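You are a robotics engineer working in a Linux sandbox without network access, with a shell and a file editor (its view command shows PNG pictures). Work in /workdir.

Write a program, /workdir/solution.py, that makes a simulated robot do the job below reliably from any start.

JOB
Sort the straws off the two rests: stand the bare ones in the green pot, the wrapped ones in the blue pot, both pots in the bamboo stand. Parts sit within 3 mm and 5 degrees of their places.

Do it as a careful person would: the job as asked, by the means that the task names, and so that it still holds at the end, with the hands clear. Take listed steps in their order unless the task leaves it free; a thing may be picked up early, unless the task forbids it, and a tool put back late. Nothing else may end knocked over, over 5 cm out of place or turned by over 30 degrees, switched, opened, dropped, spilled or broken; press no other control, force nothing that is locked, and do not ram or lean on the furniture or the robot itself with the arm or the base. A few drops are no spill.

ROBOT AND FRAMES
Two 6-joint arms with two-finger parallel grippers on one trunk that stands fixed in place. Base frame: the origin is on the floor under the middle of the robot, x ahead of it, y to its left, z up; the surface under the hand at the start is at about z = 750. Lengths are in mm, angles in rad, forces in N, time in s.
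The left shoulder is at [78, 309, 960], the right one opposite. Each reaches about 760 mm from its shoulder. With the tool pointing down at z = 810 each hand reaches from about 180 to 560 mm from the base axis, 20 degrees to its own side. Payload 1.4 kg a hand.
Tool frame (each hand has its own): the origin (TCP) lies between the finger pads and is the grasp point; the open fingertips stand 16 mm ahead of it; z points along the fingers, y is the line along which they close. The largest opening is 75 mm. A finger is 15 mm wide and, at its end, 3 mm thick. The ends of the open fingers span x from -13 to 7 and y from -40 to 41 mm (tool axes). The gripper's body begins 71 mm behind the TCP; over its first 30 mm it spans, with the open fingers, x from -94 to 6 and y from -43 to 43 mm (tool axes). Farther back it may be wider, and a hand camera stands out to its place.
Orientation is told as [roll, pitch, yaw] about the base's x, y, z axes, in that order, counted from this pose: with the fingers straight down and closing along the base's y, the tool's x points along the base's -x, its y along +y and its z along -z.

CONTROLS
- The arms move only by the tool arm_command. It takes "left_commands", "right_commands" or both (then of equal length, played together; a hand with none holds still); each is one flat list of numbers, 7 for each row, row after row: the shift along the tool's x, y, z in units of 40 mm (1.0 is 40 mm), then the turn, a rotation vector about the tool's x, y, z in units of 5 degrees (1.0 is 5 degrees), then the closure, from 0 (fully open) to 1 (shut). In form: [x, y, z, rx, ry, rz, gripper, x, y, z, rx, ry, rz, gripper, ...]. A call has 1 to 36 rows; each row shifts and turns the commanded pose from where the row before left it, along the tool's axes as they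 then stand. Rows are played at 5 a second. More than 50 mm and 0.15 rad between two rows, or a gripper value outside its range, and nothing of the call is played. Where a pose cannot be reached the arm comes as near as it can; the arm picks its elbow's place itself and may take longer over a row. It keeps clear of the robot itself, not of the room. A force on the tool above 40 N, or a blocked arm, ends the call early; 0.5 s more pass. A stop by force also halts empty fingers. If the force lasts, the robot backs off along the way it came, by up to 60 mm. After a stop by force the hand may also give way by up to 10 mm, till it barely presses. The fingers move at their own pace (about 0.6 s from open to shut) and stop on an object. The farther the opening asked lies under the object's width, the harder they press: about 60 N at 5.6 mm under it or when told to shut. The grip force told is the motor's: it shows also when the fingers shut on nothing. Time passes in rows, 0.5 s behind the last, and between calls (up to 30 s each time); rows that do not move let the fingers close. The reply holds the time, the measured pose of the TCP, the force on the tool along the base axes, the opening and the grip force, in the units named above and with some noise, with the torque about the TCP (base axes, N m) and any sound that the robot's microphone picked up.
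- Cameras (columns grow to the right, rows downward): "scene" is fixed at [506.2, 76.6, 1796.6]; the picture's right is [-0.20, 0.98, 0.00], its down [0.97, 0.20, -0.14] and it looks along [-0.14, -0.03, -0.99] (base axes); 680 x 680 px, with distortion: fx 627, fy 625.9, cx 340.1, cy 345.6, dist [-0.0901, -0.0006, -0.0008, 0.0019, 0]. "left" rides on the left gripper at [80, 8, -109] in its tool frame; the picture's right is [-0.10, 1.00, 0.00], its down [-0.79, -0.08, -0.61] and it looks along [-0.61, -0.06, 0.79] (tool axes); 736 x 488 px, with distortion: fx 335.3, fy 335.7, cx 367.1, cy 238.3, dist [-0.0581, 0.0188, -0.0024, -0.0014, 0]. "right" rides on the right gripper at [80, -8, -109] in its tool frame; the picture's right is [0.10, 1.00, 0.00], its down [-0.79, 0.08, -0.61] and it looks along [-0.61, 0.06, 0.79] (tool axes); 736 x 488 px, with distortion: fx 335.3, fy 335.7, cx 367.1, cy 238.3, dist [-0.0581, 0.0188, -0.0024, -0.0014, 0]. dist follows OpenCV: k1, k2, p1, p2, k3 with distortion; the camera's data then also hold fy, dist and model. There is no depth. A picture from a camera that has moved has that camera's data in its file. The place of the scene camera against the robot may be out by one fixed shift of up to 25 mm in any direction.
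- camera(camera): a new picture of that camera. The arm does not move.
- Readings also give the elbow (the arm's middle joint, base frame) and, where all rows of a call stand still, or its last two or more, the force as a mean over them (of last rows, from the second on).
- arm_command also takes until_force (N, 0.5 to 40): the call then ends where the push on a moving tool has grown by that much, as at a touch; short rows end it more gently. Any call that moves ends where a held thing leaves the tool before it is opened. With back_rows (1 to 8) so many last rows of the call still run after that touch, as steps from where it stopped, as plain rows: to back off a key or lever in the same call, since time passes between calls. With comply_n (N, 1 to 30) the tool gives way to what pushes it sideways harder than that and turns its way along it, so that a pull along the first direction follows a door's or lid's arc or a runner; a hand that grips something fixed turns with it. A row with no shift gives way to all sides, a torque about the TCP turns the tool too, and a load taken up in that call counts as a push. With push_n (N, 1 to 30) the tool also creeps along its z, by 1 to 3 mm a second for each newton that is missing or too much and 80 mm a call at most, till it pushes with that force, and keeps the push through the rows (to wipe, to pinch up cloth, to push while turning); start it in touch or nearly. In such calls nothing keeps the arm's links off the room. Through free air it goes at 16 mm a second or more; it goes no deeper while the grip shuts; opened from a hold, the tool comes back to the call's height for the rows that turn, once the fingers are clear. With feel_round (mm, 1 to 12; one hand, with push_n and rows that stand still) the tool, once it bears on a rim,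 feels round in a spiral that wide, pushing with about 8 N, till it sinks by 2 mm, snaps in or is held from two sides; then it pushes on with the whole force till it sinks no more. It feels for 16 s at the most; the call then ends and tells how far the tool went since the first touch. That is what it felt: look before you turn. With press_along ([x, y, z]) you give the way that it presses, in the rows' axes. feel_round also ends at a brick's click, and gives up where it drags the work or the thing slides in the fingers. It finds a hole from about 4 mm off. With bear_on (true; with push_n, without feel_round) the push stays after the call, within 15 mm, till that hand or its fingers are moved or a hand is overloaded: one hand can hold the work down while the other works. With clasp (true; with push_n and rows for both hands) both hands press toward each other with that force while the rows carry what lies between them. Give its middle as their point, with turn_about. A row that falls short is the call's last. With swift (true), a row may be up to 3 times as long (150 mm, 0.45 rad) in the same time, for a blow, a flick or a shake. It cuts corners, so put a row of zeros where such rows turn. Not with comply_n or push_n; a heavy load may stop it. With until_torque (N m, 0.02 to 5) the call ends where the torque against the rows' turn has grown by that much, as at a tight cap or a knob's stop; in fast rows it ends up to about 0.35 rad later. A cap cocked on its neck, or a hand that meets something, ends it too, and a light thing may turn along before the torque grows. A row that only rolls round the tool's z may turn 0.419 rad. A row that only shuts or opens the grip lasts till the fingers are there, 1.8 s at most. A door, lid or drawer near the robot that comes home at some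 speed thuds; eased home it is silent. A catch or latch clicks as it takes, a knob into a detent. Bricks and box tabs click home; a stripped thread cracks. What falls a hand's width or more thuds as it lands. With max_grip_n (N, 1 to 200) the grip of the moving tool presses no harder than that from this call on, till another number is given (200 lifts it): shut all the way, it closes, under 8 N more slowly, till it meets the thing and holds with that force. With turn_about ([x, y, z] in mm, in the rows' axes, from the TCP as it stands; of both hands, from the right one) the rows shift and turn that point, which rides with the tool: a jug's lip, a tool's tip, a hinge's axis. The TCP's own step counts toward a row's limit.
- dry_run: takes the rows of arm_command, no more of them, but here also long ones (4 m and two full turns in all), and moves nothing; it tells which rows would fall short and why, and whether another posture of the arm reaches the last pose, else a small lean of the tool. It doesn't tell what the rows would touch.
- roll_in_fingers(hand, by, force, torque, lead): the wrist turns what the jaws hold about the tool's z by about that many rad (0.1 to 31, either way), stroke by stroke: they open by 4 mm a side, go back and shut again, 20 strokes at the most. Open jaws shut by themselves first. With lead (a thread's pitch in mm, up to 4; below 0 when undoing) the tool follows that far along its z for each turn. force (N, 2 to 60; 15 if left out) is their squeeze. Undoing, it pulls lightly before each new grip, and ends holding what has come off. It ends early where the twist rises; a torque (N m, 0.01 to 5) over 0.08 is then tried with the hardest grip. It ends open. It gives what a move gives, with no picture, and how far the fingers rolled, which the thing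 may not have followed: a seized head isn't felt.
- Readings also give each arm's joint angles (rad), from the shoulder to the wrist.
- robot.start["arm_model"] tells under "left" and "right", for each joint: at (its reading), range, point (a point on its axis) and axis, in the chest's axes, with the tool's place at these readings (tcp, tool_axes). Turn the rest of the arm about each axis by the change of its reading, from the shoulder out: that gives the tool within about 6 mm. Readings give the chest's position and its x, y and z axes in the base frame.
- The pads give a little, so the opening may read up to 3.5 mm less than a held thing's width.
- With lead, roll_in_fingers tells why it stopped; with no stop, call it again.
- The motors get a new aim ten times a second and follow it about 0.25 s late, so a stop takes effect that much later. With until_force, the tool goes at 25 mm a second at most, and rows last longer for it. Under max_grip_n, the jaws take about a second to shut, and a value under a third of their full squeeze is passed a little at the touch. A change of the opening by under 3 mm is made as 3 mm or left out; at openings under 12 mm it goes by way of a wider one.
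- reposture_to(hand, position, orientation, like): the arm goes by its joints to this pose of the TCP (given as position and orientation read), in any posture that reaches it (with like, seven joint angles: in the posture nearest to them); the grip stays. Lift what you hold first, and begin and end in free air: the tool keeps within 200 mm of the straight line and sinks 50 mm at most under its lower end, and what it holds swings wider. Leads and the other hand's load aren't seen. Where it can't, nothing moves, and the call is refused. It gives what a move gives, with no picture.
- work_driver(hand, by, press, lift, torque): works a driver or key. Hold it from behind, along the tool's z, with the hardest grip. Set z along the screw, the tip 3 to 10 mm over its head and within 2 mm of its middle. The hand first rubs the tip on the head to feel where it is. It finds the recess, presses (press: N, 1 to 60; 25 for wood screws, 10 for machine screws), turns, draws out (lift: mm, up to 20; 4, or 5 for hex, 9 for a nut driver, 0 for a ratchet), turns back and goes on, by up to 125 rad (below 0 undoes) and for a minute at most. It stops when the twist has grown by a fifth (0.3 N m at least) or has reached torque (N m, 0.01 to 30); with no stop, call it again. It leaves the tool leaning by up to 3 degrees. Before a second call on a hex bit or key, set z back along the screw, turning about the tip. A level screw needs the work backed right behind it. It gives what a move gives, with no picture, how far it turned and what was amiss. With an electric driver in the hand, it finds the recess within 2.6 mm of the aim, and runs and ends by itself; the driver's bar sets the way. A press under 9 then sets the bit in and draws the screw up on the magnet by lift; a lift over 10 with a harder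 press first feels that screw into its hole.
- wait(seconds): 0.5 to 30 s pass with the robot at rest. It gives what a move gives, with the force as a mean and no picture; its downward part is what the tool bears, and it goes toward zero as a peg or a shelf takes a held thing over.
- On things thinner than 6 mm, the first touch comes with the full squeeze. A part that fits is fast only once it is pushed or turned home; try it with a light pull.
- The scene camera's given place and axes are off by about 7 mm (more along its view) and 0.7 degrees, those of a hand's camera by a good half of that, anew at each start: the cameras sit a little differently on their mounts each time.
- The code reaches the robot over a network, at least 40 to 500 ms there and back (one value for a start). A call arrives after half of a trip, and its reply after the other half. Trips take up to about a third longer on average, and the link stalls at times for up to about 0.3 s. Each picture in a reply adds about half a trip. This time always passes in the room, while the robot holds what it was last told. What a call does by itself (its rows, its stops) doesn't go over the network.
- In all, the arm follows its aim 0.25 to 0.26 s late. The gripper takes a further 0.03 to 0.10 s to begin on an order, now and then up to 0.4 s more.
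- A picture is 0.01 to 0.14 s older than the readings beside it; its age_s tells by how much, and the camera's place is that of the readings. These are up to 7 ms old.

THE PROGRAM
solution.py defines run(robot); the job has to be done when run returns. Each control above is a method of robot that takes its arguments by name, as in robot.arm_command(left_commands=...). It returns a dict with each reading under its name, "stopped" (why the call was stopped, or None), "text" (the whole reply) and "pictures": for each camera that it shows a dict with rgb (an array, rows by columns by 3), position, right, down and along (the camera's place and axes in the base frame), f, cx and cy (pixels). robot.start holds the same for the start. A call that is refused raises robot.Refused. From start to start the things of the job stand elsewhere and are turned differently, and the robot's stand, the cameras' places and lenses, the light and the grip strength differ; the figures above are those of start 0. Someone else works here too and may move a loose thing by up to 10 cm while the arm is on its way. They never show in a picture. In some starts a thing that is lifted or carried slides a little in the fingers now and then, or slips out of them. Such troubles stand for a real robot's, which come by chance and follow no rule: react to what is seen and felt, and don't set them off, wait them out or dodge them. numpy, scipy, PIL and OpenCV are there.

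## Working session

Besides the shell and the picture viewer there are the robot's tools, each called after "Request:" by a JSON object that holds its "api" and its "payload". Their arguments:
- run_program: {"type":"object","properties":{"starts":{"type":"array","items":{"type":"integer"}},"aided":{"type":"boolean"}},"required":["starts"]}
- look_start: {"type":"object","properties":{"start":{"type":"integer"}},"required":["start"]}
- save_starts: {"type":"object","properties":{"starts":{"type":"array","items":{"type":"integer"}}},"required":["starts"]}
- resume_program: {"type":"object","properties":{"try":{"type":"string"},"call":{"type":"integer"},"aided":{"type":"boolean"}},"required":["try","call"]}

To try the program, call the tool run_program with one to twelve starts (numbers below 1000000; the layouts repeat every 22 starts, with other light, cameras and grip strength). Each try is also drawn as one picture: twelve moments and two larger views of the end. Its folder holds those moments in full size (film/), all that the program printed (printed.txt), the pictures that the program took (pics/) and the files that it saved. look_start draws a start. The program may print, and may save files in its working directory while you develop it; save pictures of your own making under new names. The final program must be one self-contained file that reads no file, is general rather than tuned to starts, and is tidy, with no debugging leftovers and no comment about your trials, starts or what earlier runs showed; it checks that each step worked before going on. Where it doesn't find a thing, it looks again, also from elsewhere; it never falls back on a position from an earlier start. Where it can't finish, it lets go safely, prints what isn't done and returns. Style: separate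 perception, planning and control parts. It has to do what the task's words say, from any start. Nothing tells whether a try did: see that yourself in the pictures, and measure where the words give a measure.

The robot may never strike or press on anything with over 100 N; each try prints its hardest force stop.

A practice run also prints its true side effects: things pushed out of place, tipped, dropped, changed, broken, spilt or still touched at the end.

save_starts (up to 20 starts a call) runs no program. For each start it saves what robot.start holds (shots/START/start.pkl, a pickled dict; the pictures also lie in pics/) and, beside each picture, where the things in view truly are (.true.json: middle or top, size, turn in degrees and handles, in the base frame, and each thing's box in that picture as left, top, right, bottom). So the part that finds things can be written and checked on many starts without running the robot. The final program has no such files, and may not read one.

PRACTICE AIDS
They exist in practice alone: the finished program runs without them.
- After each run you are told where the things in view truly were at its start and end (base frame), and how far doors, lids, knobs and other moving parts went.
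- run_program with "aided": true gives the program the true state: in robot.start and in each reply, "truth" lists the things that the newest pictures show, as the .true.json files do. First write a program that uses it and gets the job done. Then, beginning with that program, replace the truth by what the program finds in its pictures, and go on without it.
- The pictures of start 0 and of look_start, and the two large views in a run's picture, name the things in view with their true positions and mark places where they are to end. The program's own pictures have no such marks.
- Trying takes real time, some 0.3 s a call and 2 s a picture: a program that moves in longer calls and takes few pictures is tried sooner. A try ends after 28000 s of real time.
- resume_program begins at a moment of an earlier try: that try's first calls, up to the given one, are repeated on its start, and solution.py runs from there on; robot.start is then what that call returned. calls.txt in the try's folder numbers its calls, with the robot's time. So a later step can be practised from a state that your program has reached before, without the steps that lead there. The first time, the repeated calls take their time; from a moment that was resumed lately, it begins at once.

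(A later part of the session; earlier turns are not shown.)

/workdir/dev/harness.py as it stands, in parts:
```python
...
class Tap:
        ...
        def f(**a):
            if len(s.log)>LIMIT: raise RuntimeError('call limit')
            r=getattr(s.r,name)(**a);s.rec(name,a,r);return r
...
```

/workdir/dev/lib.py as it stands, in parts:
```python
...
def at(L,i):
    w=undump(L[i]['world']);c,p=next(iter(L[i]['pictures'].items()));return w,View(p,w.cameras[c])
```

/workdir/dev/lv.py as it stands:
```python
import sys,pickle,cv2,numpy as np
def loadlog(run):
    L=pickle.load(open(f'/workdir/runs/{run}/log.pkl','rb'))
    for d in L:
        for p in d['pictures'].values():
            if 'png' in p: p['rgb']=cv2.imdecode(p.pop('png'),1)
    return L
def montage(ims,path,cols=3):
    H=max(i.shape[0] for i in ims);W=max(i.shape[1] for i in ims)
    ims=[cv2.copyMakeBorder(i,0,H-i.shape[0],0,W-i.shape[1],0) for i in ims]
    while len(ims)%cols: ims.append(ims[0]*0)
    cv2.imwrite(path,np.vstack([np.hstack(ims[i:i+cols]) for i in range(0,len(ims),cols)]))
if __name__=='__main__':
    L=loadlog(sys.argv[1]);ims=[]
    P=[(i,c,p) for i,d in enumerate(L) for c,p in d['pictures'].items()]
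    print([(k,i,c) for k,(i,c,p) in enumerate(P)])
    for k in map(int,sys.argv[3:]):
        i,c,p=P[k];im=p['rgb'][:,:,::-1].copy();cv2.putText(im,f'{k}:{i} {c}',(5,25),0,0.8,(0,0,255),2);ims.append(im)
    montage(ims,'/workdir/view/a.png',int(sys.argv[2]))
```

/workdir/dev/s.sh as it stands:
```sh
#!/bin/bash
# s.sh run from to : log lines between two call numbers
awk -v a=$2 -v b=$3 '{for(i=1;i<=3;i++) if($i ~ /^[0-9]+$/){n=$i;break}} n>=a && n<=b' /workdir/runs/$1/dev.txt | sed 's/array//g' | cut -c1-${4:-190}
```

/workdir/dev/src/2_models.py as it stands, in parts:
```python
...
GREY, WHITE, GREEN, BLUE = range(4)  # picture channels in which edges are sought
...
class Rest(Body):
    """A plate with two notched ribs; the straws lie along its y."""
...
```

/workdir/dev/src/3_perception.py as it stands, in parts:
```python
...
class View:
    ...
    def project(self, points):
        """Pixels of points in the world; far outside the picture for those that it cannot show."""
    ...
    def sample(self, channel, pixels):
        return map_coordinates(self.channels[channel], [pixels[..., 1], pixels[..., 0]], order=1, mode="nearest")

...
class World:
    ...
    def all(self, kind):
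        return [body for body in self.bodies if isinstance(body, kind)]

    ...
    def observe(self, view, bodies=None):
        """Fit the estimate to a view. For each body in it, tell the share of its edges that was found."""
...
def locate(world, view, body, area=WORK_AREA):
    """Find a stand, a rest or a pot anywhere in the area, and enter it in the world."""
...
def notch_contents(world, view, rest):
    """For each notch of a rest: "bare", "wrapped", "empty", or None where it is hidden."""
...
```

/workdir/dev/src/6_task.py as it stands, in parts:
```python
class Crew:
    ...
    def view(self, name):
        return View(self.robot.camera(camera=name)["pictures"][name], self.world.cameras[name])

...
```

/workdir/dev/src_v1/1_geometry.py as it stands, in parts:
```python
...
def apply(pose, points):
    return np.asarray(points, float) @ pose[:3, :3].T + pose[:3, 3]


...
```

```bash
cd /workdir; ls runs; cat runs/009_start33/printed.txt; dev/s.sh 009_start33 0 900 170 | head -220
```

```text
003_start19
004_start0
005_start0
005_start14
005_start8
006_start15
007_start1
007_start2
007_start21
007_start3
007_start4
007_start9
008_start1
008_start11
009_start23
009_start28
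009_start33
009_start35
009_start39
009_start42
Trouble: there is no place for the wrapped straw
Trouble: there is no place for the wrapped straw
Trouble: a wrapped straw was out of reach
Trouble: a wrapped straw was out of reach
Trouble: a wrapped straw was out of reach
Trouble: the rest is not where it was
Trouble: the rest cannot be found
Trouble: the rest cannot be found
Trouble: the rest cannot be found
Trouble: there is no place for the bare straw
Trouble: the rest cannot be found
Trouble: there is no place for the bare straw
Trouble: the rest cannot be found
Trouble: the rest cannot be found
Trouble: there is no place for the bare straw
Not done: a wrapped straw is not in its pot; a bare straw is not in its pot; a bare straw is not in its pot; the result could not be checked.
  found stand [479.9 -50.9 750. ]
  found rest [505.2 239.8 750. ]
  found rest [ 557.  -281.9  750. ]
  found pot [612.7  46.5 750. ]
  found pot [ 706.8 -101.8  750. ]
POT 33 green pot right [682.4 -60.  750. ]
  36 right green_pot=1.00 true-est [ 4.6 -0.4 -0.2] tilt 0/0.0
  38 right green_pot=0.98 true-est [ 4.7 -0.3 -0.2] tilt 0/0.0
  shut 42 64.0 3.5
  47 left *green_pot=1.00 stand=1.00 true-est [ 5.8 -1.  -0.6] tilt 1/0.5
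  54 left *green_pot=1.00 stand=1.00 true-est [ 5.6  0.4 -0.1] tilt 0/0.4
  57 left *green_pot=1.00 stand=1.00 true-est [4.6 0.  0.1] tilt 1/0.3
  60 right green_pot=1.00 true-est [ 3.5 -0.2 -0.6] tilt 0/0.2
  61 left green_pot=1.00 true-est [ 4.9  0.5 -0.7] tilt 0/0.2
  placed [-0.3 -0.5  0.5]
SORT 62 left bare straw drop 50  t=16
  65 left rest=0.97 bare_straw=1.00 true-est [-3.6 -0.7 -0.6] tilt 90/90.0
  shut 73 6.7 6.7
  77 right *bare_straw=0.94 bare_straw=0.00 green_pot=1.00 lean 15.0 true-est [ 5.4  0.7 -6.2] tilt 1/0.4 true-est [ 5.1  0.6 -0.7] tilt 0/0.2
  80 right *bare_straw=1.00 bare_straw=0.00 green_pot=1.00 lean 15.2 true-est [ 4.8  0.6 -6.7] tilt 0/0.7 true-est [ 5.4  0.8 -0.7] tilt 0/0.2
SORT 82 left bare straw drop 50  t=18
  84 left rest=1.00 bare_straw=1.00 true-est [ 5.3 -1.  -0.8] tilt 90/90.0
  shut 88 6.5 8.4
  92 right *bare_straw=1.00 green_pot=1.00 lean 15.1 true-est [6.  2.1 0.8] tilt 0/0.2 true-est [ 5.5  0.6 -0.8] tilt 0/0.2
  95 right *bare_straw=1.00 green_pot=1.00 lean 14.8 true-est [ 6.3  1.2 -0.5] tilt 1/0.3 true-est [ 5.6  0.7 -0.8] tilt 0/0.2
SORT 97 left bare straw drop 50  t=20
  99 left rest=0.88 bare_straw=1.00 true-est [11.8 -0.6 -0.3] tilt 90/90.0
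  shut 103 6.5 9.7
  107 right *bare_straw=1.00 green_pot=0.97 lean 14.9 true-est [6.8 1.7 6.9] tilt 1/0.6 true-est [ 5.2  0.2 -0.7] tilt 0/0.2
  110 right *bare_straw=1.00 green_pot=0.97 lean 14.4 true-est [ 4.4 -1.2  8.6] tilt 1/0.5 true-est [ 5.3  0.3 -0.7] tilt 0/0.2
SORT 112 left bare straw drop 56  t=22
  114 left rest=1.00 bare_straw=1.00 true-est [ 0.1 -0.6 -0.6] tilt 90/90.0
  shut 118 6.5 10.0
  122 right *bare_straw=0.95 green_pot=0.97 lean 19.3 true-est [ 5.2  0.5 -5.2] tilt 1/0.5 true-est [ 5.  -0.1 -0.6] tilt 0/0.2
  125 right *bare_straw=0.77 green_pot=0.97 lean 18.9 true-est [ 4.9  0.2 -4.6] tilt 1/0.1 true-est [ 5.2  0.1 -0.7] tilt 0/0.2
SORT 127 right bare straw drop 62 relay t=25
  130 right rest=1.00 bare_straw=0.88 true-est [ 7.4 -0.3 -0.5] tilt 90/90.0
  shut 134 6.5 9.5
  137 right rest=0.94 *bare_straw=1.00 lean 20.1 true-est [ 7.2 -0.6  0.7] tilt 89/89.2
SORT 142 right bare straw drop 62  t=27
  144 right rest=1.00 bare_straw=1.00 true-est [10.1 -0.3 -0.8] tilt 90/90.0
  shut 148 6.5 10.2
  152 left *bare_straw=0.73 green_pot=0.88 lean 19.8 true-est [ 5.8 -3.   5. ] tilt 1/0.7 true-est [ 4.6  0.3 -0.5] tilt 0/0.1
  155 left *bare_straw=0.86 green_pot=0.92 lean 19.6 true-est [ 5.1 -2.   7.1] tilt 0/0.5 true-est [ 4.5  0.2 -0.5] tilt 0/0.1
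SORT 157 right bare straw drop 68 relay t=30
  159 right rest=1.00 bare_straw=1.00 true-est [-3.   0.  -0.4] tilt 90/90.0
  shut 164 6.5 8.1
  167 right rest=0.62 *bare_straw=1.00 lean 19.9 true-est [-2.4 -1.4  0.8] tilt 90/89.8
SORT 171 right bare straw drop 62  t=32
  173 right rest=1.00 bare_straw=1.00 true-est [-3.5 -0.4 -0.8] tilt 90/90.0
  shut 177 6.1 19.6
  181 left *bare_straw=0.82 green_pot=0.80 lean 19.8 true-est [ 4.4 -1.9 -8.5] tilt 6/6.4 true-est [ 4.7  0.6 -0.3] tilt 0/0.1
  184 left *bare_straw=1.00 green_pot=0.79 lean 19.4 true-est [ 4.8 -1.  -6.7] tilt 6/5.3 true-est [ 4.6  0.7 -0.3] tilt 0/0.1
SORT 186 right bare straw drop 68 relay t=34
  188 right rest=1.00 bare_straw=0.91 true-est [-2.8 -0.9 -0.5] tilt 90/90.0
  shut 195 6.5 9.9
  198 right rest=0.81 *bare_straw=1.00 lean 20.2 true-est [0.6 0.4 0.6] tilt 90/89.4
SORT 202 right bare straw drop 62  t=36
  204 right rest=1.00 bare_straw=1.00 true-est [ 1.2 -0.4 -0.8] tilt 90/90.0
  shut 210 6.1 27.3
  214 left *bare_straw=0.91 green_pot=0.86 lean 19.7 true-est [ 5.9 -1.6  0. ] tilt 6/6.4 true-est [ 4.7  0.7 -0.3] tilt 0/0.1
  217 left *bare_straw=0.86 green_pot=0.79 lean 19.2 true-est [ 5.5 -1.   0.2] tilt 0/0.6 true-est [ 4.6  0.7 -0.3] tilt 0/0.1
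STOCK 219
  cands False [('0.8', ([ 734., -202.])), ('0.5', ([ 360., -658.])), ('0.5', ([350., 562.]))]
  cands True [('7.5', ([508., 210.])), ('4.8', ([ 560., -294.])), ('4.7', ([ 586., -198.]))]
  stray 227 wrapped straw [509.9 207.  772.6] True true-est [ 4.1  0.  -0.6] tilt 90/89.8
  stray 232 wrapped straw [ 561.7 -285.8  771.2] True true-est [10.3  0.8  0.8] tilt 90/90.0
  stray 237 wrapped straw [ 566.8 -192.6  773. ] True true-est [ 6.2  0.6 -1. ] tilt 90/89.9
  stock 5 {False: 0, True: 0}
SORT 237 right wrapped straw drop 62 relay t=45
  240 right wrapped_straw=1.00 true-est [10.6  0.7 -0.1] tilt 90/89.8
  shut 244 6.3 36.1
  247 right rest=1.00 *wrapped_straw=1.00 lean 35.2 true-est [ 5.6 -0.5  0.1] tilt 89/89.0
SORT 251 right wrapped straw drop 68 relay t=48
  253 right wrapped_straw=1.00 true-est [ 6.2  0.5 -1. ] tilt 90/89.9
  shut 257 6.5 32.1
  260 right *wrapped_straw=1.00 lean 20.1 true-est [ 4.4  1.3 -1.7] tilt 90/89.8
SORT 265 left wrapped straw drop 62  t=50
  268 left wrapped_straw=1.00 true-est [ 3.9 -0.2 -0.9] tilt 90/90.0
  shut 273 6.8 21.1
  277 right *wrapped_straw=1.00 blue_pot=1.00 lean 15.8 true-est [5.  1.4 0.5] tilt 2/1.5 true-est [ 4.  -0.1 -0.2] tilt 0/0.0
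  280 right *wrapped_straw=1.00 blue_pot=1.00 lean 16.0 true-est [ 3.7 -0.2  1.9] tilt 0/0.3 true-est [ 4.  -0.1 -0.2] tilt 0/0.0
SORT 282 left wrapped straw drop 56  t=51
  284 left rest=0.75 wrapped_straw=1.00 true-est [ 9.4 -0.5 -0.7] tilt 90/89.9
  shut 289 6.5 37.6
  293 right *wrapped_straw=1.00 blue_pot=1.00 lean 14.5 true-est [4.7 1.1 1.4] tilt 0/0.5 true-est [ 4.  -0.3 -0.2] tilt 0/0.0
  296 right *wrapped_straw=1.00 blue_pot=1.00 lean 14.4 true-est [ 4.1 -0.8  3.2] tilt 0/0.4 true-est [ 4.  -0.2 -0.2] tilt 0/0.0
SORT 298 right wrapped straw drop 74  t=54
  301 right rest=1.00 wrapped_straw=1.00 true-est [ 6.4  0.4 -0.3] tilt 90/90.0
  shut 306 7.0 6.9
  310 left *wrapped_straw=0.94 blue_pot=0.97 lean 20.6 true-est [ 5.3 -0.5 -1.2] tilt 1/0.7 true-est [ 4.2 -0.2 -0.2] tilt 0/0.0
  313 left *wrapped_straw=1.00 blue_pot=0.99 lean 19.3 true-est [ 4.5 -1.1  0.7] tilt 0/1.4 true-est [ 4.3 -0.1 -0.2] tilt 0/0.0
   # 314 None ['heard: thud']
SORT 315 right wrapped straw drop 62 relay t=57
  317 right rest=0.93 wrapped_straw=0.65 true-est [12.7 -1.6 -0.7] tilt 90/90.0
  shut 321 7.2 6.1
  324 right rest=0.63 *wrapped_straw=1.00 lean 20.4 true-est [ 2.9 -1.4  0.8] tilt 89/89.2
  326 right *wrapped_straw=1.00 lean 19.9 true-est [3.3 0.8 1. ] tilt 90/89.5
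STOCK 330
  cands False [('11.0', ([ 484., -394.])), ('2.7', ([ 522., -384.])), ('0.8', ([ 530., -368.]))]
  stray 338 bare straw [ 521.5 -399.2  751.9] True true-est [170.5 336.2 102.1] tilt 6/89.2
  cands True [('10.5', ([ 512., -408.])), ('1.8', ([ 548., -402.])), ('1.3', ([ 470., -386.]))]
  stray 343 wrapped straw [ 524.  -406.1  752.8] True true-est [ 8.  -1.9  1.2] tilt 90/89.6
  cands True [('4.5', ([434., 296.])), ('0.4', ([446., 240.])), ('0.4', ([ 668., -286.]))]
  stray 350 wrapped straw [430.  251.6 762.7] True true-est [ 178.  -173.6   99.3] tilt 14/89.2
  stock 3 {False: 0, True: 0}
SORT 350 right wrapped straw drop 62 relay t=70
  353 right wrapped_straw=1.00 true-est [ 6.8 -2.9  1.2] tilt 90/89.6
  shut 359 6.7 46.0
  362 right rest=0.67 bare_straw=0.00 *wrapped_straw=0.96 lean 15.9 true-est [12.3 -3.6 -0.2] tilt 90/89.0
SORT 367 right wrapped straw drop 62  t=73
  369 right rest=0.81 bare_straw=0.00 wrapped_straw=0.97 true-est [8.9 5.2 4.2] tilt 90/90.0
  shut 373 7.0 12.6
TROUBLE 374 there is no place for the wrapped straw
RECOVER 374
STOCK 374
  cands False [('0.7', ([734., 174.])), ('0.6', ([420., 242.])), ('0.6', ([434., -28.]))]
  cands False [('13.9', ([326., 110.])), ('10.1', ([436.,  16.])), ('8.9', ([ 720., -190.]))]
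  stray 384 bare straw [324.  150.9 752. ] True true-est [ 364.  -199.9   98. ] tilt 19/89.7
  stray 389 bare straw [436.9  -6.3 757.4] False true-est [251.1 -42.7  92.6] tilt 19/89.3
  stray 394 bare straw [ 760.9 -193.7  744.7] False true-est [-51.9 123.7 107.3] tilt 13/87.1
  cands True [('0.3', ([ 738., -674.])), ('0.1', ([ 488., -332.])), ('0.0', ([ 514., -676.]))]
  stock 3 {False: 0, True: 0}
TROUBLE 394 there is no place for the wrapped straw
RECOVER 394
STOCK 394
  cands False [('1.0', ([828., 184.])), ('0.6', ([684., 212.])), ('0.4', ([348., 554.]))]
  cands False [('13.6', ([326., 110.])), ('10.6', ([436.,  12.])), ('10.6', ([422., 286.]))]
  stray 402 bare straw [323.3 126.9 750.1] True true-est [ 364.7 -175.9   99.9] tilt 19/89.7
  stray 407 bare straw [436.7  -7.2 754.1] False true-est [251.3 -41.8  95.9] tilt 19/89.6
  stray 412 bare straw [435.6 261.9 773.8] True true-est [ 256.4 -304.9   75.2] tilt 20/88.0
  cands True [('0.1', ([ 800., -676.])), ('0.1', ([ 568., -676.])), ('0.0', ([ 486., -336.]))]
  stock 4 {False: 0, True: 0}
  416 left *wrapped_straw=0.61 blue_pot=0.95 lean 19.8 true-est [ 0.8 -7.5  3.5] tilt 6/5.8 true-est [ 5.4 -1.2 -0.2] tilt 0/0.0
  419 left *wrapped_straw=0.72 blue_pot=0.94 lean 17.5 true-est [-2.4 -9.1  3.6] tilt 0/2.4 true-est [ 5.4 -1.2 -0.2] tilt 0/0.0
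POT 421 blue pot left [621.5  84.  750. ]
  424 left blue_pot=0.93 true-est [ 5.3 -0.7 -0.2] tilt 0/0.0
  426 left blue_pot=1.00 true-est [ 5.6 -1.2 -0.2] tilt 0/0.0
  shut 431 64.8 2.6
  436 right *blue_pot=0.92 stand=1.00 bare_straw=0.00 true-est [ 5.2 -0.3 -0.2] tilt 1/0.3
  439 right *blue_pot=0.92 stand=1.00 bare_straw=0.00 true-est [ 5.1 -0.2  0.1] tilt 0/0.8
  443 right *blue_pot=0.92 stand=1.00 bare_straw=0.00 true-est [ 5.8 -0.2  0.1] tilt 1/0.5
  446 left blue_pot=0.97 true-est [ 5.4 -0.3 -0.6] tilt 0/0.0
  447 right bare_straw=0.00 blue_pot=0.86 true-est [ 5.7 -0.2 -0.4] tilt 0/0.1
  placed [-2.2  0.2  0.2]
TROUBLE 448 a wrapped straw was out of reach
RECOVER 448
STOCK 448
  cands False [('0.7', ([448., 488.])), ('0.6', ([898., 184.])), ('0.6', ([420., 264.]))]
  cands False [('13.4', ([326., 110.])), ('10.3', ([422., 286.])), ('9.9', ([436.,  14.]))]
  stray 458 bare straw [323.9 133.3 755. ] False true-est [ 364.1 -182.3   95. ] tilt 19/86.9
  stray 463 bare straw [435.1 262.8 773.8] True true-est [ 256.9 -305.8   75.2] tilt 20/88.5
  stray 468 bare straw [437.1 -10.5 754.4] False true-est [250.9 -38.5  95.6] tilt 19/89.1
  cands True [('0.1', ([ 486., -288.])), ('0.0', ([ 822., -672.])), ('0.0', ([586., 678.]))]
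  stock 3 {False: 0, True: 0}
POT 468 blue pot left [609.6  60.  750. ]
  471 left blue_pot=1.00 true-est [ 6.2 -2.8 -0.3] tilt 0/0.2
  473 left blue_pot=0.94 true-est [ 6.2 -2.7 -0.2] tilt 0/0.2
  shut 477 64.8 3.5
  482 right *blue_pot=1.00 stand=1.00 true-est [ 5.5 -1.5  0.3] tilt 1/1.0
  489 right stand=0.99 *blue_pot=0.91 true-est [ 6.2 -1.4  0.1] tilt 0/0.4
  496 right stand=0.99 *blue_pot=0.91 true-est [ 6.1 -1.7  0.6] tilt 0/0.2
  499 right *blue_pot=0.91 stand=0.99 true-est [ 5.4 -1.5  0. ] tilt 0/0.3
  503 right stand=0.99 *blue_pot=0.91 true-est [ 6.  -2.   0.4] tilt 0/0.1
  507 right stand=1.00 *blue_pot=0.93 true-est [ 5.4 -1.9  0.4] tilt 1/0.1
  510 left blue_pot=1.00 true-est [ 4.8 -1.4 -0.7] tilt 0/0.2
  511 right blue_pot=0.84 true-est [ 5.2 -1.3 -0.4] tilt 0/0.1
  placed [-1.8 -0.7  0.2]
TROUBLE 512 a wrapped straw was out of reach
RECOVER 512
STOCK 512
  cands False [('0.6', ([696., 170.])), ('0.6', ([244., 120.])), ('0.5', ([642., -20.]))]
  cands True [('0.2', ([ 658., -674.])), ('0.1', ([ 896., -672.])), ('0.1', ([ 482., -174.]))]
  stock 3 {False: 0, True: 0}
POT 515 blue pot left [621.4  84.  750. ]
  518 left blue_pot=0.96 true-est [ 5.3 -1.1 -0.5] tilt 0/0.1
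  520 left blue_pot=0.91 true-est [ 5.4 -1.1 -0.4] tilt 0/0.1
  shut 526 63.8 3.5
  531 right *blue_pot=0.88 stand=1.00 true-est [ 5.4 -1.5 -0.2] tilt 0/0.5
  538 right *blue_pot=0.90 stand=1.00 true-est [ 5.7 -1.9  0.4] tilt 0/0.2
  545 right *blue_pot=0.92 stand=1.00 true-est [ 6.  -1.9  0.9] tilt 0/0.2
  548 left blue_pot=0.97 true-est [ 6.2 -1.  -0.8] tilt 0/0.3
  549 right blue_pot=0.88 true-est [ 6.1 -0.9 -0.5] tilt 0/0.2
  placed [-0.5  0.9  0.3]
TROUBLE 550 a wrapped straw was out of reach
RECOVER 550
RECOVER 552
STOCK 552
  cands False [('0.9', ([420., 276.])), ('0.7', ([504., 582.])), ('0.5', ([674., 176.]))]
  cands True [('0.2', ([ 784., -674.])), ('0.0', ([ 488., -244.])), ('0.0', ([512., 642.]))]
  stock 3 {False: 0, True: 0}
POT 553 green pot right [489.5 -91.5 758. ]
  556 right green_pot=1.00 true-est [ 5.9 -1.4 -0.3] tilt 0/0.1
  558 right green_pot=0.98 true-est [ 5.8 -1.4 -0.2] tilt 0/0.1
  shut 564 64.8 2.1
  569 left stand=0.97 *green_pot=0.77 true-est [ 5.7 -2.   0.2] tilt 1/1.0
  573 left stand=0.97 *green_pot=0.79 true-est [ 5.2 -0.6  0.8] tilt 0/0.3
  576 left stand=0.97 *green_pot=0.78 true-est [ 5.3 -1.   0.6] tilt 0/0.2
  579 left stand=0.96 *green_pot=0.75 true-est [ 5.  -1.1 -0.5] tilt 0/0.3
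  582 right green_pot=1.00 true-est [ 4.4 -1.  -0.5] tilt 0/0.1
  583 left green_pot=0.87 true-est [ 4.8 -0.6 -0.4] tilt 0/0.1
  placed [-0.3 -0.8  0.2]
POT 584 blue pot left [489.2  33.2 758. ]
  587 left blue_pot=1.00 true-est [ 6.2 -1.  -0.3] tilt 0/0.1
  589 left blue_pot=0.94 true-est [ 6.2 -1.  -0.3] tilt 0/0.1
  shut 593 64.8 3.2
  598 right stand=1.00 *blue_pot=0.93 true-est [ 6.1 -0.5  1. ] tilt 1/0.7
  603 right stand=1.00 *blue_pot=0.98 true-est [ 5.7 -0.6  0.8] tilt 0/0.6
  608 right stand=1.00 *blue_pot=1.00 true-est [5.5 0.  0.5] tilt 1/0.2
  611 right stand=1.00 *blue_pot=0.96 true-est [ 5.1 -0.7 -0.4] tilt 1/0.4
  614 left blue_pot=0.97 true-est [ 5.3 -0.3 -0.5] tilt 0/0.3
  615 right blue_pot=0.73 true-est [ 5.3 -0.2 -0.5] tilt 0/0.3
  placed [-0.6  0.1  0.3]
STOCK 616
  cands False [('0.8', ([690., 176.])), ('0.5', ([432.,  98.])), ('0.4', ([692., 584.]))]
  cands True [('0.3', ([470., -10.])), ('0.3', ([ 564., -676.])), ('0.1', ([ 488., -334.]))]
  stock 3 {False: 0, True: 0}
SORT 619 left bare straw drop 44  t=164
  622 left bare_straw=0.92 true-est [  61.2 -337.3   94. ] tilt 19/89.4
  shut 626 7.8 42.2
```

```bash
cd /workdir/dev; cat v.py t8.py t1.py; python - <<'E'
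from lib import *
L=loadlog('009_start33')
for i,d in enumerate(L[:40]):
    if d['pictures']: print(i,list(d['pictures']),end='; ')
E
```

```text
from lib import *
run=sys.argv[1];L=loadlog(run);ims=[];sc=float(sys.argv[3])
for i in map(int,sys.argv[4:]):
    while not L[i]['pictures']: i+=1
    for c,p in L[i]['pictures'].items():
        im=p['rgb'][:,:,::-1].copy();cv2.putText(im,f'{i} {c}',(5,25),0,0.8,(0,0,255),2);ims.append(cv2.resize(im,None,fx=sc,fy=sc,interpolation=cv2.INTER_AREA))
montage(ims,'/workdir/view/a.png',int(sys.argv[2]))
from lib import *
L=loadlog(sys.argv[1]);ims=[]
for i in map(int,sys.argv[2:]):
    w,v=at(L,i);sh=w.observe(v);print(i,{b.name:round(s,2) for b,s in sh.items()})
    ims.append(draw(w,v))
montage(ims,'/workdir/view/a.png',2)
from lib import *
ims=[]
for s in map(int,sys.argv[1:]):
    t0=time.time();d=load(s);w=World(d);v=View(d['pictures']['scene'],w.cameras['scene']);tr=truth(s)
    out=[]
    for b in (Stand('stand',None),Rest('r1',None),Rest('r2',None),Pot('p1',None),Pot('p2',None)):
        if locate(w,v,b):
            e=min((np.linalg.norm(x[1][:2]-b.place[:2]),k) for k,x in tr.items())
            out.append(f"{b.name}:{e[1] if e[0]<40 else b.place[:2].round()} {e[0]:.0f}"+(' '+''.join((c or '?')[0] for c in notch_contents(w,v,b)) if isinstance(b,Rest) else ''))
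        else: out.append(b.name+' NONE')
    print(s,out,[round(x,2) for x in w.observe(v).values()],'%.1fs'%(time.time()-t0));ims.append(draw(w,v))
montage(ims[:6],'/workdir/view/a.png',3)
0 ['scene', 'right', 'left']; 1 ['left']; 3 ['left']; 5 ['left']; 7 ['left']; 8 ['right']; 10 ['right']; 12 ['right']; 14 ['right']; 15 ['scene']; 17 ['left']; 19 ['left']; 21 ['left']; 23 ['left']; 26 ['right']; 28 ['right']; 30 ['right']; 32 ['right']; 36 ['right']; 38 ['right']; 
```

```bash
cd /workdir/dev; python v.py 009_start33 2 1.0 15 17 26 19
```

```text
(no output)
```

View /workdir/view/a.png

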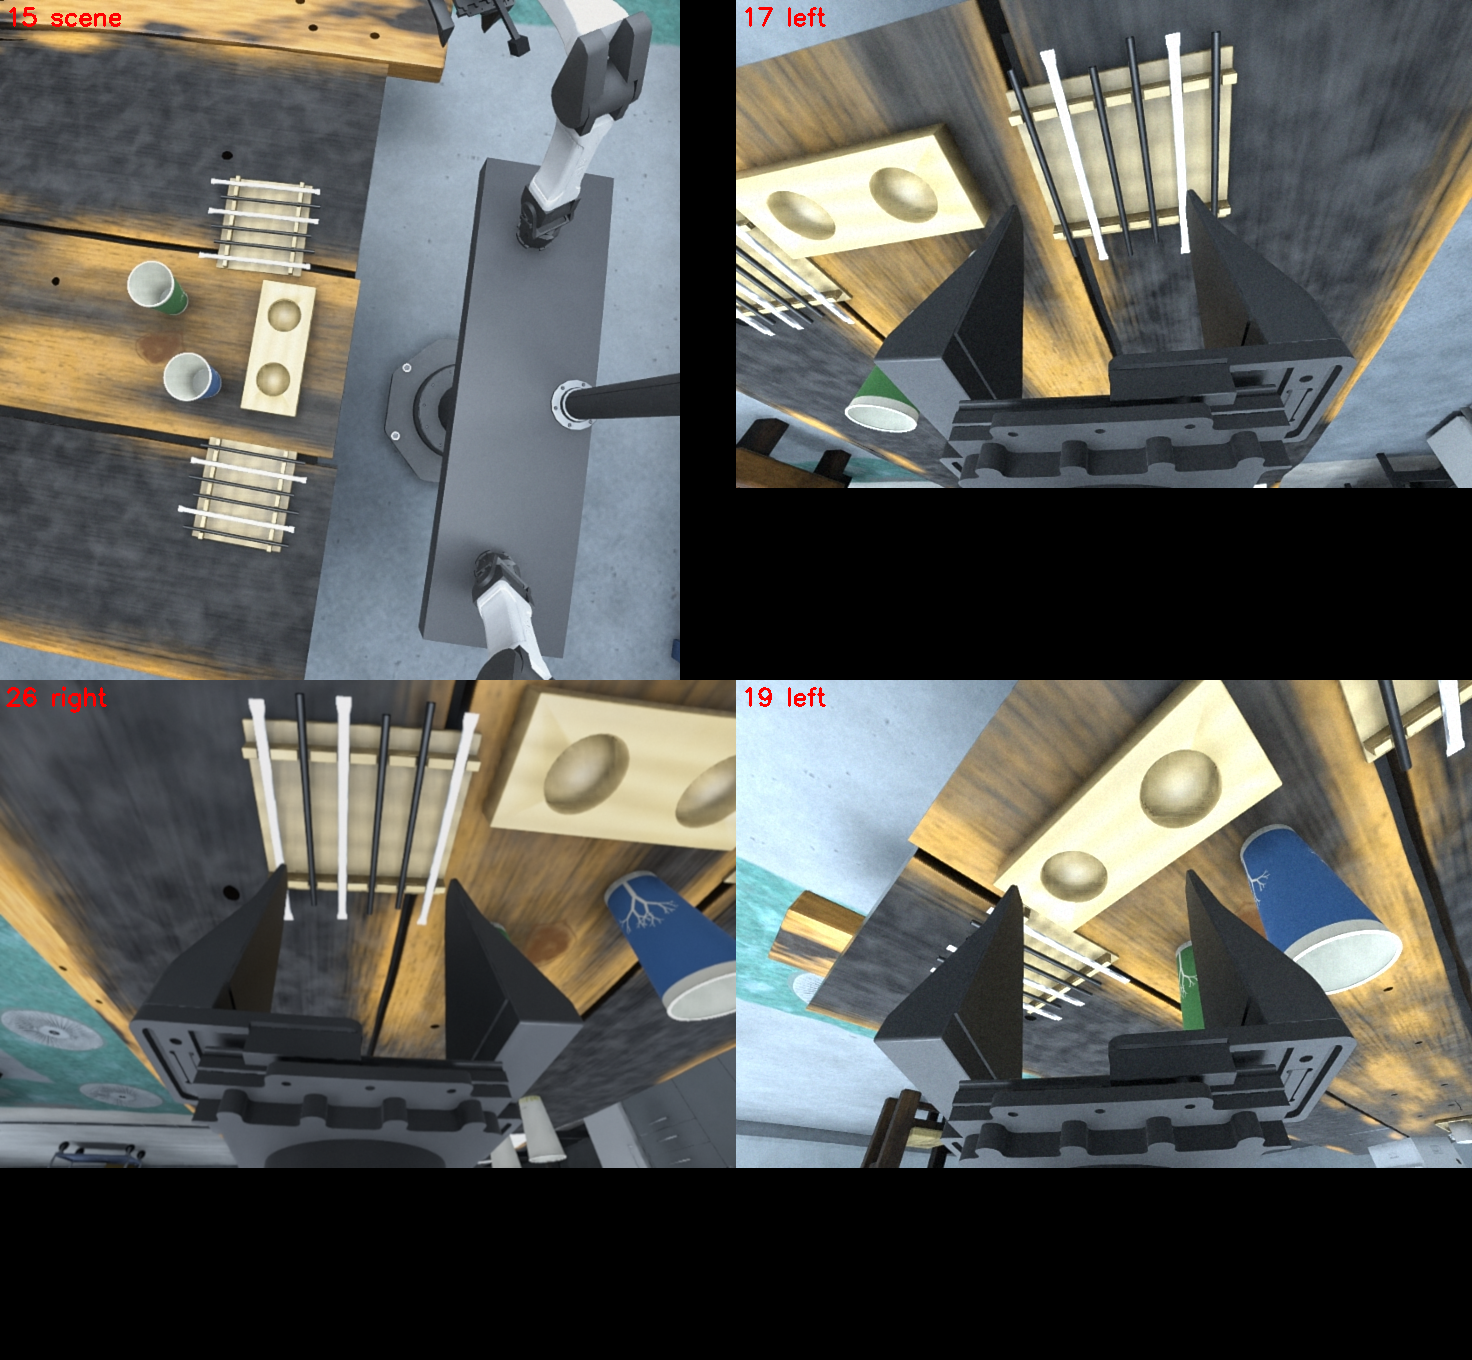

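```bash
cd /workdir/dev; cat > t13.py <<'E'
from lib import *
def ratios(world,view,rest):
    out=[]
    for notch in rest.NOTCHES:
        line = np.array([[notch, y, rest.STRAW_HEIGHT] for y in np.linspace(-45, 45, 13)])
        points = apply(rest.pose, [line + [offset, 0, 0] for offset in (0, -11, 11)])
        middle, *beside = view.sample(WHITE, view.project(points))
        out.append('%.2f(%d/%d)'%(np.median(middle / np.maximum(np.max(beside, axis=0), 1)),np.median(middle),np.median(np.max(beside,axis=0))))
    return out
L=loadlog(sys.argv[1])
for i in map(int,sys.argv[2:]):
    while not L[i]['pictures']: i+=1
    w,v=at(L,i)
    if w.all(Rest): 
        sh=w.observe(v)
    else:
        for k in range(2): locate(w,v,Rest('rest',None))
        sh=w.observe(v)
    print(i,[(b.name,round(s,2)) for b,s in sh.items()])
    for r in w.all(Rest): print('   ',r.place,ratios(w,v,r),notch_contents(w,v,r))
E
python t13.py 009_start33 15 17 26 220
```

```text
15 [('rest', np.float64(1.0)), ('rest', np.float64(1.0))]
    [507.69 244.78 750.  ] ['0.54(98/187)', '1.36(242/178)', '0.55(99/180)', '0.57(101/177)', '1.37(242/176)', '0.55(98/175)'] ['bare', 'wrapped', 'bare', 'bare', 'wrapped', 'bare']
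    [ 560.   -278.73  750.  ] ['1.50(233/155)', '0.56(93/165)', '1.38(235/172)', '0.55(96/173)', '0.57(96/176)', '1.34(235/174)'] ['wrapped', 'bare', 'wrapped', 'bare', 'bare', 'wrapped']
17 [('stand', np.float64(1.0)), ('rest', np.float64(0.92)), ('rest', np.float64(1.0)), ('bare straw', np.float64(1.0)), ('wrapped straw', np.float64(1.0)), ('bare straw', np.float64(1.0)), ('bare straw', np.float64(1.0)), ('wrapped straw', np.float64(1.0)), ('bare straw', np.float64(1.0)), ('wrapped straw', np.float64(0.67)), ('bare straw', np.float64(0.77)), ('bare straw', np.float64(0.89)), ('wrapped straw', np.float64(0.71))]
    [503.29 250.45 750.  ] ['0.60(101/166)', '1.47(254/172)', '0.63(105/171)', '0.65(111/172)', '1.44(254/176)', '0.61(115/191)'] ['bare', 'wrapped', 'bare', 'bare', 'wrapped', 'bare']
    [ 555.74 -273.69  750.  ] ['0.92(186/200)', '0.90(181/199)', '0.99(201/197)', '0.54(102/187)', '0.55(103/184)', '1.26(251/198)'] [None, None, 'empty', 'bare', 'bare', 'empty']
26 [('stand', np.float64(1.0)), ('rest', np.float64(0.93)), ('blue pot', np.float64(1.0)), ('wrapped straw', np.float64(1.0)), ('bare straw', np.float64(1.0)), ('wrapped straw', np.float64(1.0)), ('bare straw', np.float64(1.0)), ('bare straw', np.float64(1.0)), ('wrapped straw', np.float64(1.0))]
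    [509.77 253.45 750.  ] ['1.00(85/85)', '1.00(85/85)', '1.00(85/85)', '1.00(85/85)', '1.00(85/85)', '1.00(85/85)'] [None, None, None, None, None, None]
    [ 562.59 -270.69  750.  ] ['1.47(233/155)', '0.56(79/149)', '1.61(234/145)', '0.59(83/144)', '0.56(82/144)', '1.69(234/138)'] ['wrapped', 'bare', 'wrapped', 'bare', 'bare', 'wrapped']
222 [('stand', np.float64(1.0)), ('rest', np.float64(1.0)), ('rest', np.float64(0.97)), ('blue pot', np.float64(0.8)), ('wrapped straw', np.float64(1.0)), ('wrapped straw', np.float64(1.0)), ('wrapped straw', np.float64(0.67)), ('wrapped straw', np.float64(1.0)), ('wrapped straw', np.float64(1.0)), ('green pot', np.float64(0.95))]
    [511.95 253.38 750.  ] ['0.99(206/208)', '1.28(241/188)', '1.00(207/208)', '0.99(204/206)', '1.30(242/186)', '1.01(200/199)'] ['empty', 'empty', 'empty', 'empty', 'wrapped', 'empty']
    [ 562.54 -271.24  750.  ] ['1.46(232/159)', '0.99(201/202)', '1.16(234/200)', '0.98(205/211)', '1.00(210/211)', '1.18(235/198)'] ['wrapped', 'empty', 'empty', 'empty', 'empty', 'empty']
```

```bash
cd /workdir; cat runs/009_start28/printed.txt; dev/s.sh 009_start28 0 900 150 | grep -v '^  [0-9]* \(left\|right\) \*.*green_pot=[01].[0-9]* lean' | head -150
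```

```text
Trouble: a wrapped straw cannot be grasped
Trouble: a wrapped straw cannot be grasped
Trouble: a wrapped straw was out of reach
Trouble: a wrapped straw was out of reach
Trouble: a wrapped straw was out of reach
Trouble: a wrapped straw was out of reach
Not done: a wrapped straw is not in its pot; a wrapped straw is not in its pot.
  found stand [ 484.8 -142.   750. ]
  found rest [466.9 136.4 750. ]
  found rest [ 495.4 -469.7  750. ]
  found pot [ 720.4 -112.8  750. ]
  found pot [ 615.7 -274.   750. ]
POT 33 blue pot right [719.6   0.  750. ]
  36 right blue_pot=1.00 true-est [ 3.   3.1 -0.2] tilt 0/0.0
  38 right blue_pot=1.00 true-est [ 3.   3.1 -0.2] tilt 0/0.0
  shut 41 65.0 2.5
  46 left *blue_pot=1.00 stand=0.99 true-est [ 4.5  0.7 -1. ] tilt 1/1.3
  50 left *blue_pot=1.00 stand=0.99 true-est [ 4.2  1.  -1.4] tilt 1/0.6
  53 left *blue_pot=1.00 stand=0.99 true-est [ 2.9  1.5 -1.4] tilt 2/1.3
  56 right blue_pot=1.00 true-est [ 2.8  1.1 -2.3] tilt 0/0.5
  57 left blue_pot=1.00 true-est [ 3.2  1.3 -1.8] tilt 0/0.1
  placed [ 0.2 -0.3  1.6]
POT 58 green pot right [ 636.6 -132.   750. ]
  61 right green_pot=1.00 true-est [ 3.2  2.6 -0.2] tilt 0/0.0
  63 right green_pot=1.00 true-est [ 3.1  2.4 -0.2] tilt 0/0.0
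  shut 67 65.3 3.6
  72 left *green_pot=1.00 stand=0.99 true-est [3.1 2.  0.3] tilt 1/1.2
  75 left *green_pot=1.00 stand=1.00 true-est [3.4 1.9 0.5] tilt 1/0.4
  79 left *green_pot=0.94 stand=1.00 true-est [2.8 2.2 0.1] tilt 0/0.4
  82 right green_pot=0.97 true-est [ 2.8  1.8 -0.9] tilt 0/0.1
  83 left green_pot=0.92 true-est [ 3.   1.9 -0.8] tilt 0/0.1
  placed [0.4 1.1 0.6]
SORT 84 left bare straw drop 44  t=20
  87 left rest=0.98 bare_straw=1.00 true-est [ 1.7  1.1 -0.6] tilt 90/90.0
  shut 91 6.6 9.1
SORT 100 left bare straw drop 50  t=21
  102 left rest=1.00 bare_straw=1.00 true-est [-5.3  2.3 -0.6] tilt 90/90.0
  shut 106 6.6 9.1
SORT 115 left bare straw drop 50  t=23
  117 left rest=1.00 bare_straw=1.00 true-est [ 9.2  1.3 -0.6] tilt 90/90.0
  shut 121 6.6 8.8
SORT 133 left bare straw drop 56  t=25
  136 left rest=1.00 bare_straw=1.00 true-est [-1.6  2.4 -0.8] tilt 90/90.0
  shut 140 6.6 8.8
SORT 149 right bare straw drop 38  t=30
  152 right rest=0.98 bare_straw=1.00 true-est [-3.8  0.2 -0.2] tilt 90/90.0
  shut 158 6.6 9.5
SORT 167 right bare straw drop 44  t=32
  169 right rest=0.78 bare_straw=1.00 true-est [ 6.8  2.9 -0.2] tilt 90/90.0
  shut 175 6.6 9.0
SORT 184 right bare straw drop 44 relay t=35
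  186 right rest=1.00 bare_straw=0.97 true-est [-2.9 -0.2 -0.6] tilt 90/90.0
  shut 190 6.6 8.7
  193 right rest=0.96 *bare_straw=1.00 lean 15.3 true-est [-0.7  0.3  1.7] tilt 89/89.5
  195 right *bare_straw=0.96 lean 15.5 true-est [-1.9  1.9  1.3] tilt 90/89.9
STOCK 199
  cands False [('12.5', ([ 514., -278.])), ('2.3', ([ 522., -296.])), ('2.0', ([ 610., -288.]))]
  stray 207 bare straw [ 546.1 -278.6  754.6] True true-est [-15.1   1.6  -1.6] tilt 90/89.9
  cands True [('7.5', ([466., 200.])), ('7.1', ([480., 104.])), ('6.2', ([ 514., -480.]))]
  stray 212 wrapped straw [481.8 195.3 773. ] True true-est [ 2.2  1.7 -1. ] tilt 90/90.0
  stray 217 wrapped straw [471.6 103.  772.9] True true-est [ 2.4  1.  -0.9] tilt 90/89.7
  stray 222 wrapped straw [ 512.9 -475.   767.4] True true-est [4.1 5.  4.6] tilt 90/86.3
  cands True [('1.9', ([398., 166.])), ('0.6', ([410., 138.])), ('0.5', ([ 776., -240.]))]
  stray 229 wrapped straw [394.1 134.9 763.9] True true-est [ 79.9 -30.9   8.1] tilt 90/90.0
  stock 6 {False: 0, True: 0}
SORT 229 right bare straw drop 62  t=49
  232 right bare_straw=1.00 true-est [-15.3   0.7  -1.1] tilt 90/89.8
  shut 238 5.9 7.4
STOCK 247
  cands False [('0.4', ([632.,  76.])), ('0.4', ([346.,  34.])), ('0.3', ([ 516., -348.]))]
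  cands True [('5.9', ([ 504., -382.])), ('0.0', ([ 336., -430.])), ('0.0', ([ 542., -534.]))]
  stray 255 wrapped straw [ 489.1 -380.7  773. ] True true-est [ 1.9  0.7 -1. ] tilt 90/89.6
  stock 6 {False: 0, True: 0}
SORT 255 right wrapped straw drop 44  t=56
  258 right wrapped_straw=1.00 true-est [ 2.2  1.  -0.9] tilt 90/89.5
  shut 266 6.6 32.7
  271 left *wrapped_straw=0.61 blue_pot=1.00 lean 9.6 true-est [ 4.4 -0.6 -2.7] tilt 0/0.3 true-est [ 2.9  0.2 -0.3] tilt 0/0.1
  274 left *wrapped_straw=1.00 blue_pot=1.00 lean 9.3 true-est [ 3.  -0.5 -1.3] tilt 1/0.5 true-est [ 2.9  0.2 -0.3] tilt 0/0.1
SORT 276 right wrapped straw drop 62  t=58
  278 right wrapped_straw=1.00 true-est [ 4.1  1.  -1.2] tilt 90/90.0
  shut 282 6.6 39.6
  286 left *wrapped_straw=0.83 blue_pot=0.97 lean 24.7 true-est [3.6 2.4 1.5] tilt 5/5.3 true-est [ 2.4  1.  -0.3] tilt 0/0.1
  289 left *wrapped_straw=1.00 blue_pot=0.97 lean 24.5 true-est [ 2.6 -0.1  1.9] tilt 4/4.1 true-est [ 2.5  1.  -0.3] tilt 0/0.1
SORT 291 left wrapped straw drop 38  t=59
  294 left wrapped_straw=0.69 true-est [ 78.8 -32.1  12.4] tilt 90/88.9
TROUBLE 294 a wrapped straw cannot be grasped
RECOVER 294
STOCK 294
  cands False [('0.3', ([ 600., -450.])), ('0.3', ([538., 480.])), ('0.3', ([318., -96.]))]
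  cands True [('0.4', ([ 580., -432.])), ('0.0', ([ 546., -532.])), ('0.0', ([898., 698.]))]
  stock 4 {False: 0, True: 0}
SORT 297 left wrapped straw drop 50  t=70
  300 left wrapped_straw=1.00 true-est [ 3.1  0.8 -0.8] tilt 90/90.0
  shut 304 7.3 6.9
  308 right *wrapped_straw=1.00 blue_pot=0.85 lean 14.7 true-est [ 5.   3.  -3.6] tilt 1/0.6 true-est [ 3.   1.7 -0.4] tilt 0/0.1
  311 right *wrapped_straw=0.94 blue_pot=0.87 lean 14.9 true-est [ 4.7  2.8 -3.3] tilt 1/0.6 true-est [ 3.1  2.1 -0.4] tilt 0/0.1
SORT 313 left wrapped straw drop 56  t=74
  315 left wrapped_straw=1.00 true-est [ 2.6  1.1 -1.2] tilt 90/89.9
  shut 319 6.6 32.1
  323 right *wrapped_straw=1.00 blue_pot=0.87 lean 14.6 true-est [ 5.4  3.7 -1.9] tilt 1/0.7 true-est [ 3.   1.8 -0.4] tilt 0/0.1
  326 right *wrapped_straw=0.94 blue_pot=0.85 lean 14.6 true-est [ 4.6  3.6 -1.2] tilt 1/0.5 true-est [ 2.9  1.8 -0.4] tilt 0/0.1
SORT 328 right wrapped straw drop 44 relay t=78
  331 right rest=1.00 wrapped_straw=1.00 true-est [10.6  4.7 -0.6] tilt 90/90.0
TROUBLE 331 a wrapped straw cannot be grasped
RECOVER 331
STOCK 331
  cands False [('0.5', ([ 498., -354.])), ('0.2', ([294., 114.])), ('0.2', ([286.,  82.]))]
  cands True [('0.1', ([554., 148.])), ('0.0', ([898., 632.])), ('0.0', ([886., 692.]))]
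  stock 2 {False: 0, True: 0}
POT 334 blue pot left [659.7  24.  750. ]
  337 left blue_pot=0.96 true-est [ 3.2  2.6 -0.4] tilt 0/0.1
  339 left blue_pot=0.90 true-est [ 3.3  2.6 -0.4] tilt 0/0.1
  shut 344 65.0 3.1
  349 right *blue_pot=0.96 stand=1.00 true-est [2.2 2.2 0.6] tilt 0/0.8
  356 right *blue_pot=0.98 stand=1.00 true-est [3.  2.6 0.4] tilt 1/0.2
  359 right *blue_pot=1.00 stand=1.00 true-est [3.1 2.9 0.5] tilt 1/0.3
  362 left blue_pot=1.00 true-est [ 2.3  3.8 -0.9] tilt 0/0.5
  363 right blue_pot=0.87 true-est [ 2.9  3.7 -0.7] tilt 0/0.3
  placed [-0.5 -0.7  0.5]
TROUBLE 364 a wrapped straw was out of reach
RECOVER 364
STOCK 364
  cands False [('0.3', ([604., 480.])), ('0.2', ([ 504., -302.])), ('0.2', ([658.,  68.]))]
  cands True [('0.2', ([554., 128.])), ('0.1', ([ 580., -438.])), ('0.0', ([ 864., -668.]))]
  stock 2 {False: 0, True: 0}
POT 367 blue pot left [647.5  48.  750. ]
  370 left blue_pot=1.00 true-est [ 2.7  3.8 -0.5] tilt 0/0.2
  372 left blue_pot=0.96 true-est [ 2.7  3.8 -0.4] tilt 0/0.1
  shut 377 65.3 3.1
  383 right *blue_pot=1.00 stand=1.00 true-est [2.5 2.3 0.5] tilt 1/0.2
  390 right *blue_pot=1.00 stand=0.98 true-est [2.5 3.  1.1] tilt 1/0.1
  395 right *blue_pot=1.00 stand=0.98 true-est [3.1 2.1 1.9] tilt 1/0.1
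  398 left blue_pot=0.97 true-est [ 2.5  3.5 -0.6] tilt 0/0.1
  399 right blue_pot=0.92 true-est [ 2.4  3.8 -0.6] tilt 0/0.1
  placed [-1.9  0.2  0.4]
TROUBLE 400 a wrapped straw was out of reach
RECOVER 400
STOCK 400
  cands False [('0.2', ([ 848., -306.])), ('0.2', ([684., 478.])), ('0.2', ([ 416., -384.]))]
  cands True [('0.0', ([210., 698.])), ('0.0', ([ 842., -660.])), ('0.0', ([ 874., -676.]))]
  stock 2 {False: 0, True: 0}
POT 403 blue pot left [659.5  24.  750. ]
  406 left blue_pot=1.00 true-est [ 2.3  3.9 -0.6] tilt 0/0.0
  408 left blue_pot=0.98 true-est [ 2.4  4.  -0.4] tilt 0/0.1
  shut 413 65.3 3.2
  418 right *blue_pot=1.00 stand=0.98 true-est [3.4 3.3 0.6] tilt 1/1.6
  423 right *blue_pot=1.00 stand=0.98 true-est [2.8 3.7 1.3] tilt 1/0.4
  426 right *blue_pot=1.00 stand=0.98 true-est [2.8 3.3 1.5] tilt 2/0.4
  429 left blue_pot=1.00 true-est [ 2.9  4.9 -0.9] tilt 0/0.1
  430 right blue_pot=0.86 true-est [ 3.7  4.7 -0.8] tilt 0/0.1
  placed [-2.1 -0.7  0.6]
TROUBLE 431 a wrapped straw was out of reach
RECOVER 431
RECOVER 433
STOCK 433
  cands False [('0.2', ([800.,  74.])), ('0.2', ([364.,  -4.])), ('0.2', ([ 478., -362.]))]
  cands True [('0.1', ([ 578., -434.])), ('0.0', ([ 862., -670.])), ('0.0', ([892., 662.]))]
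```

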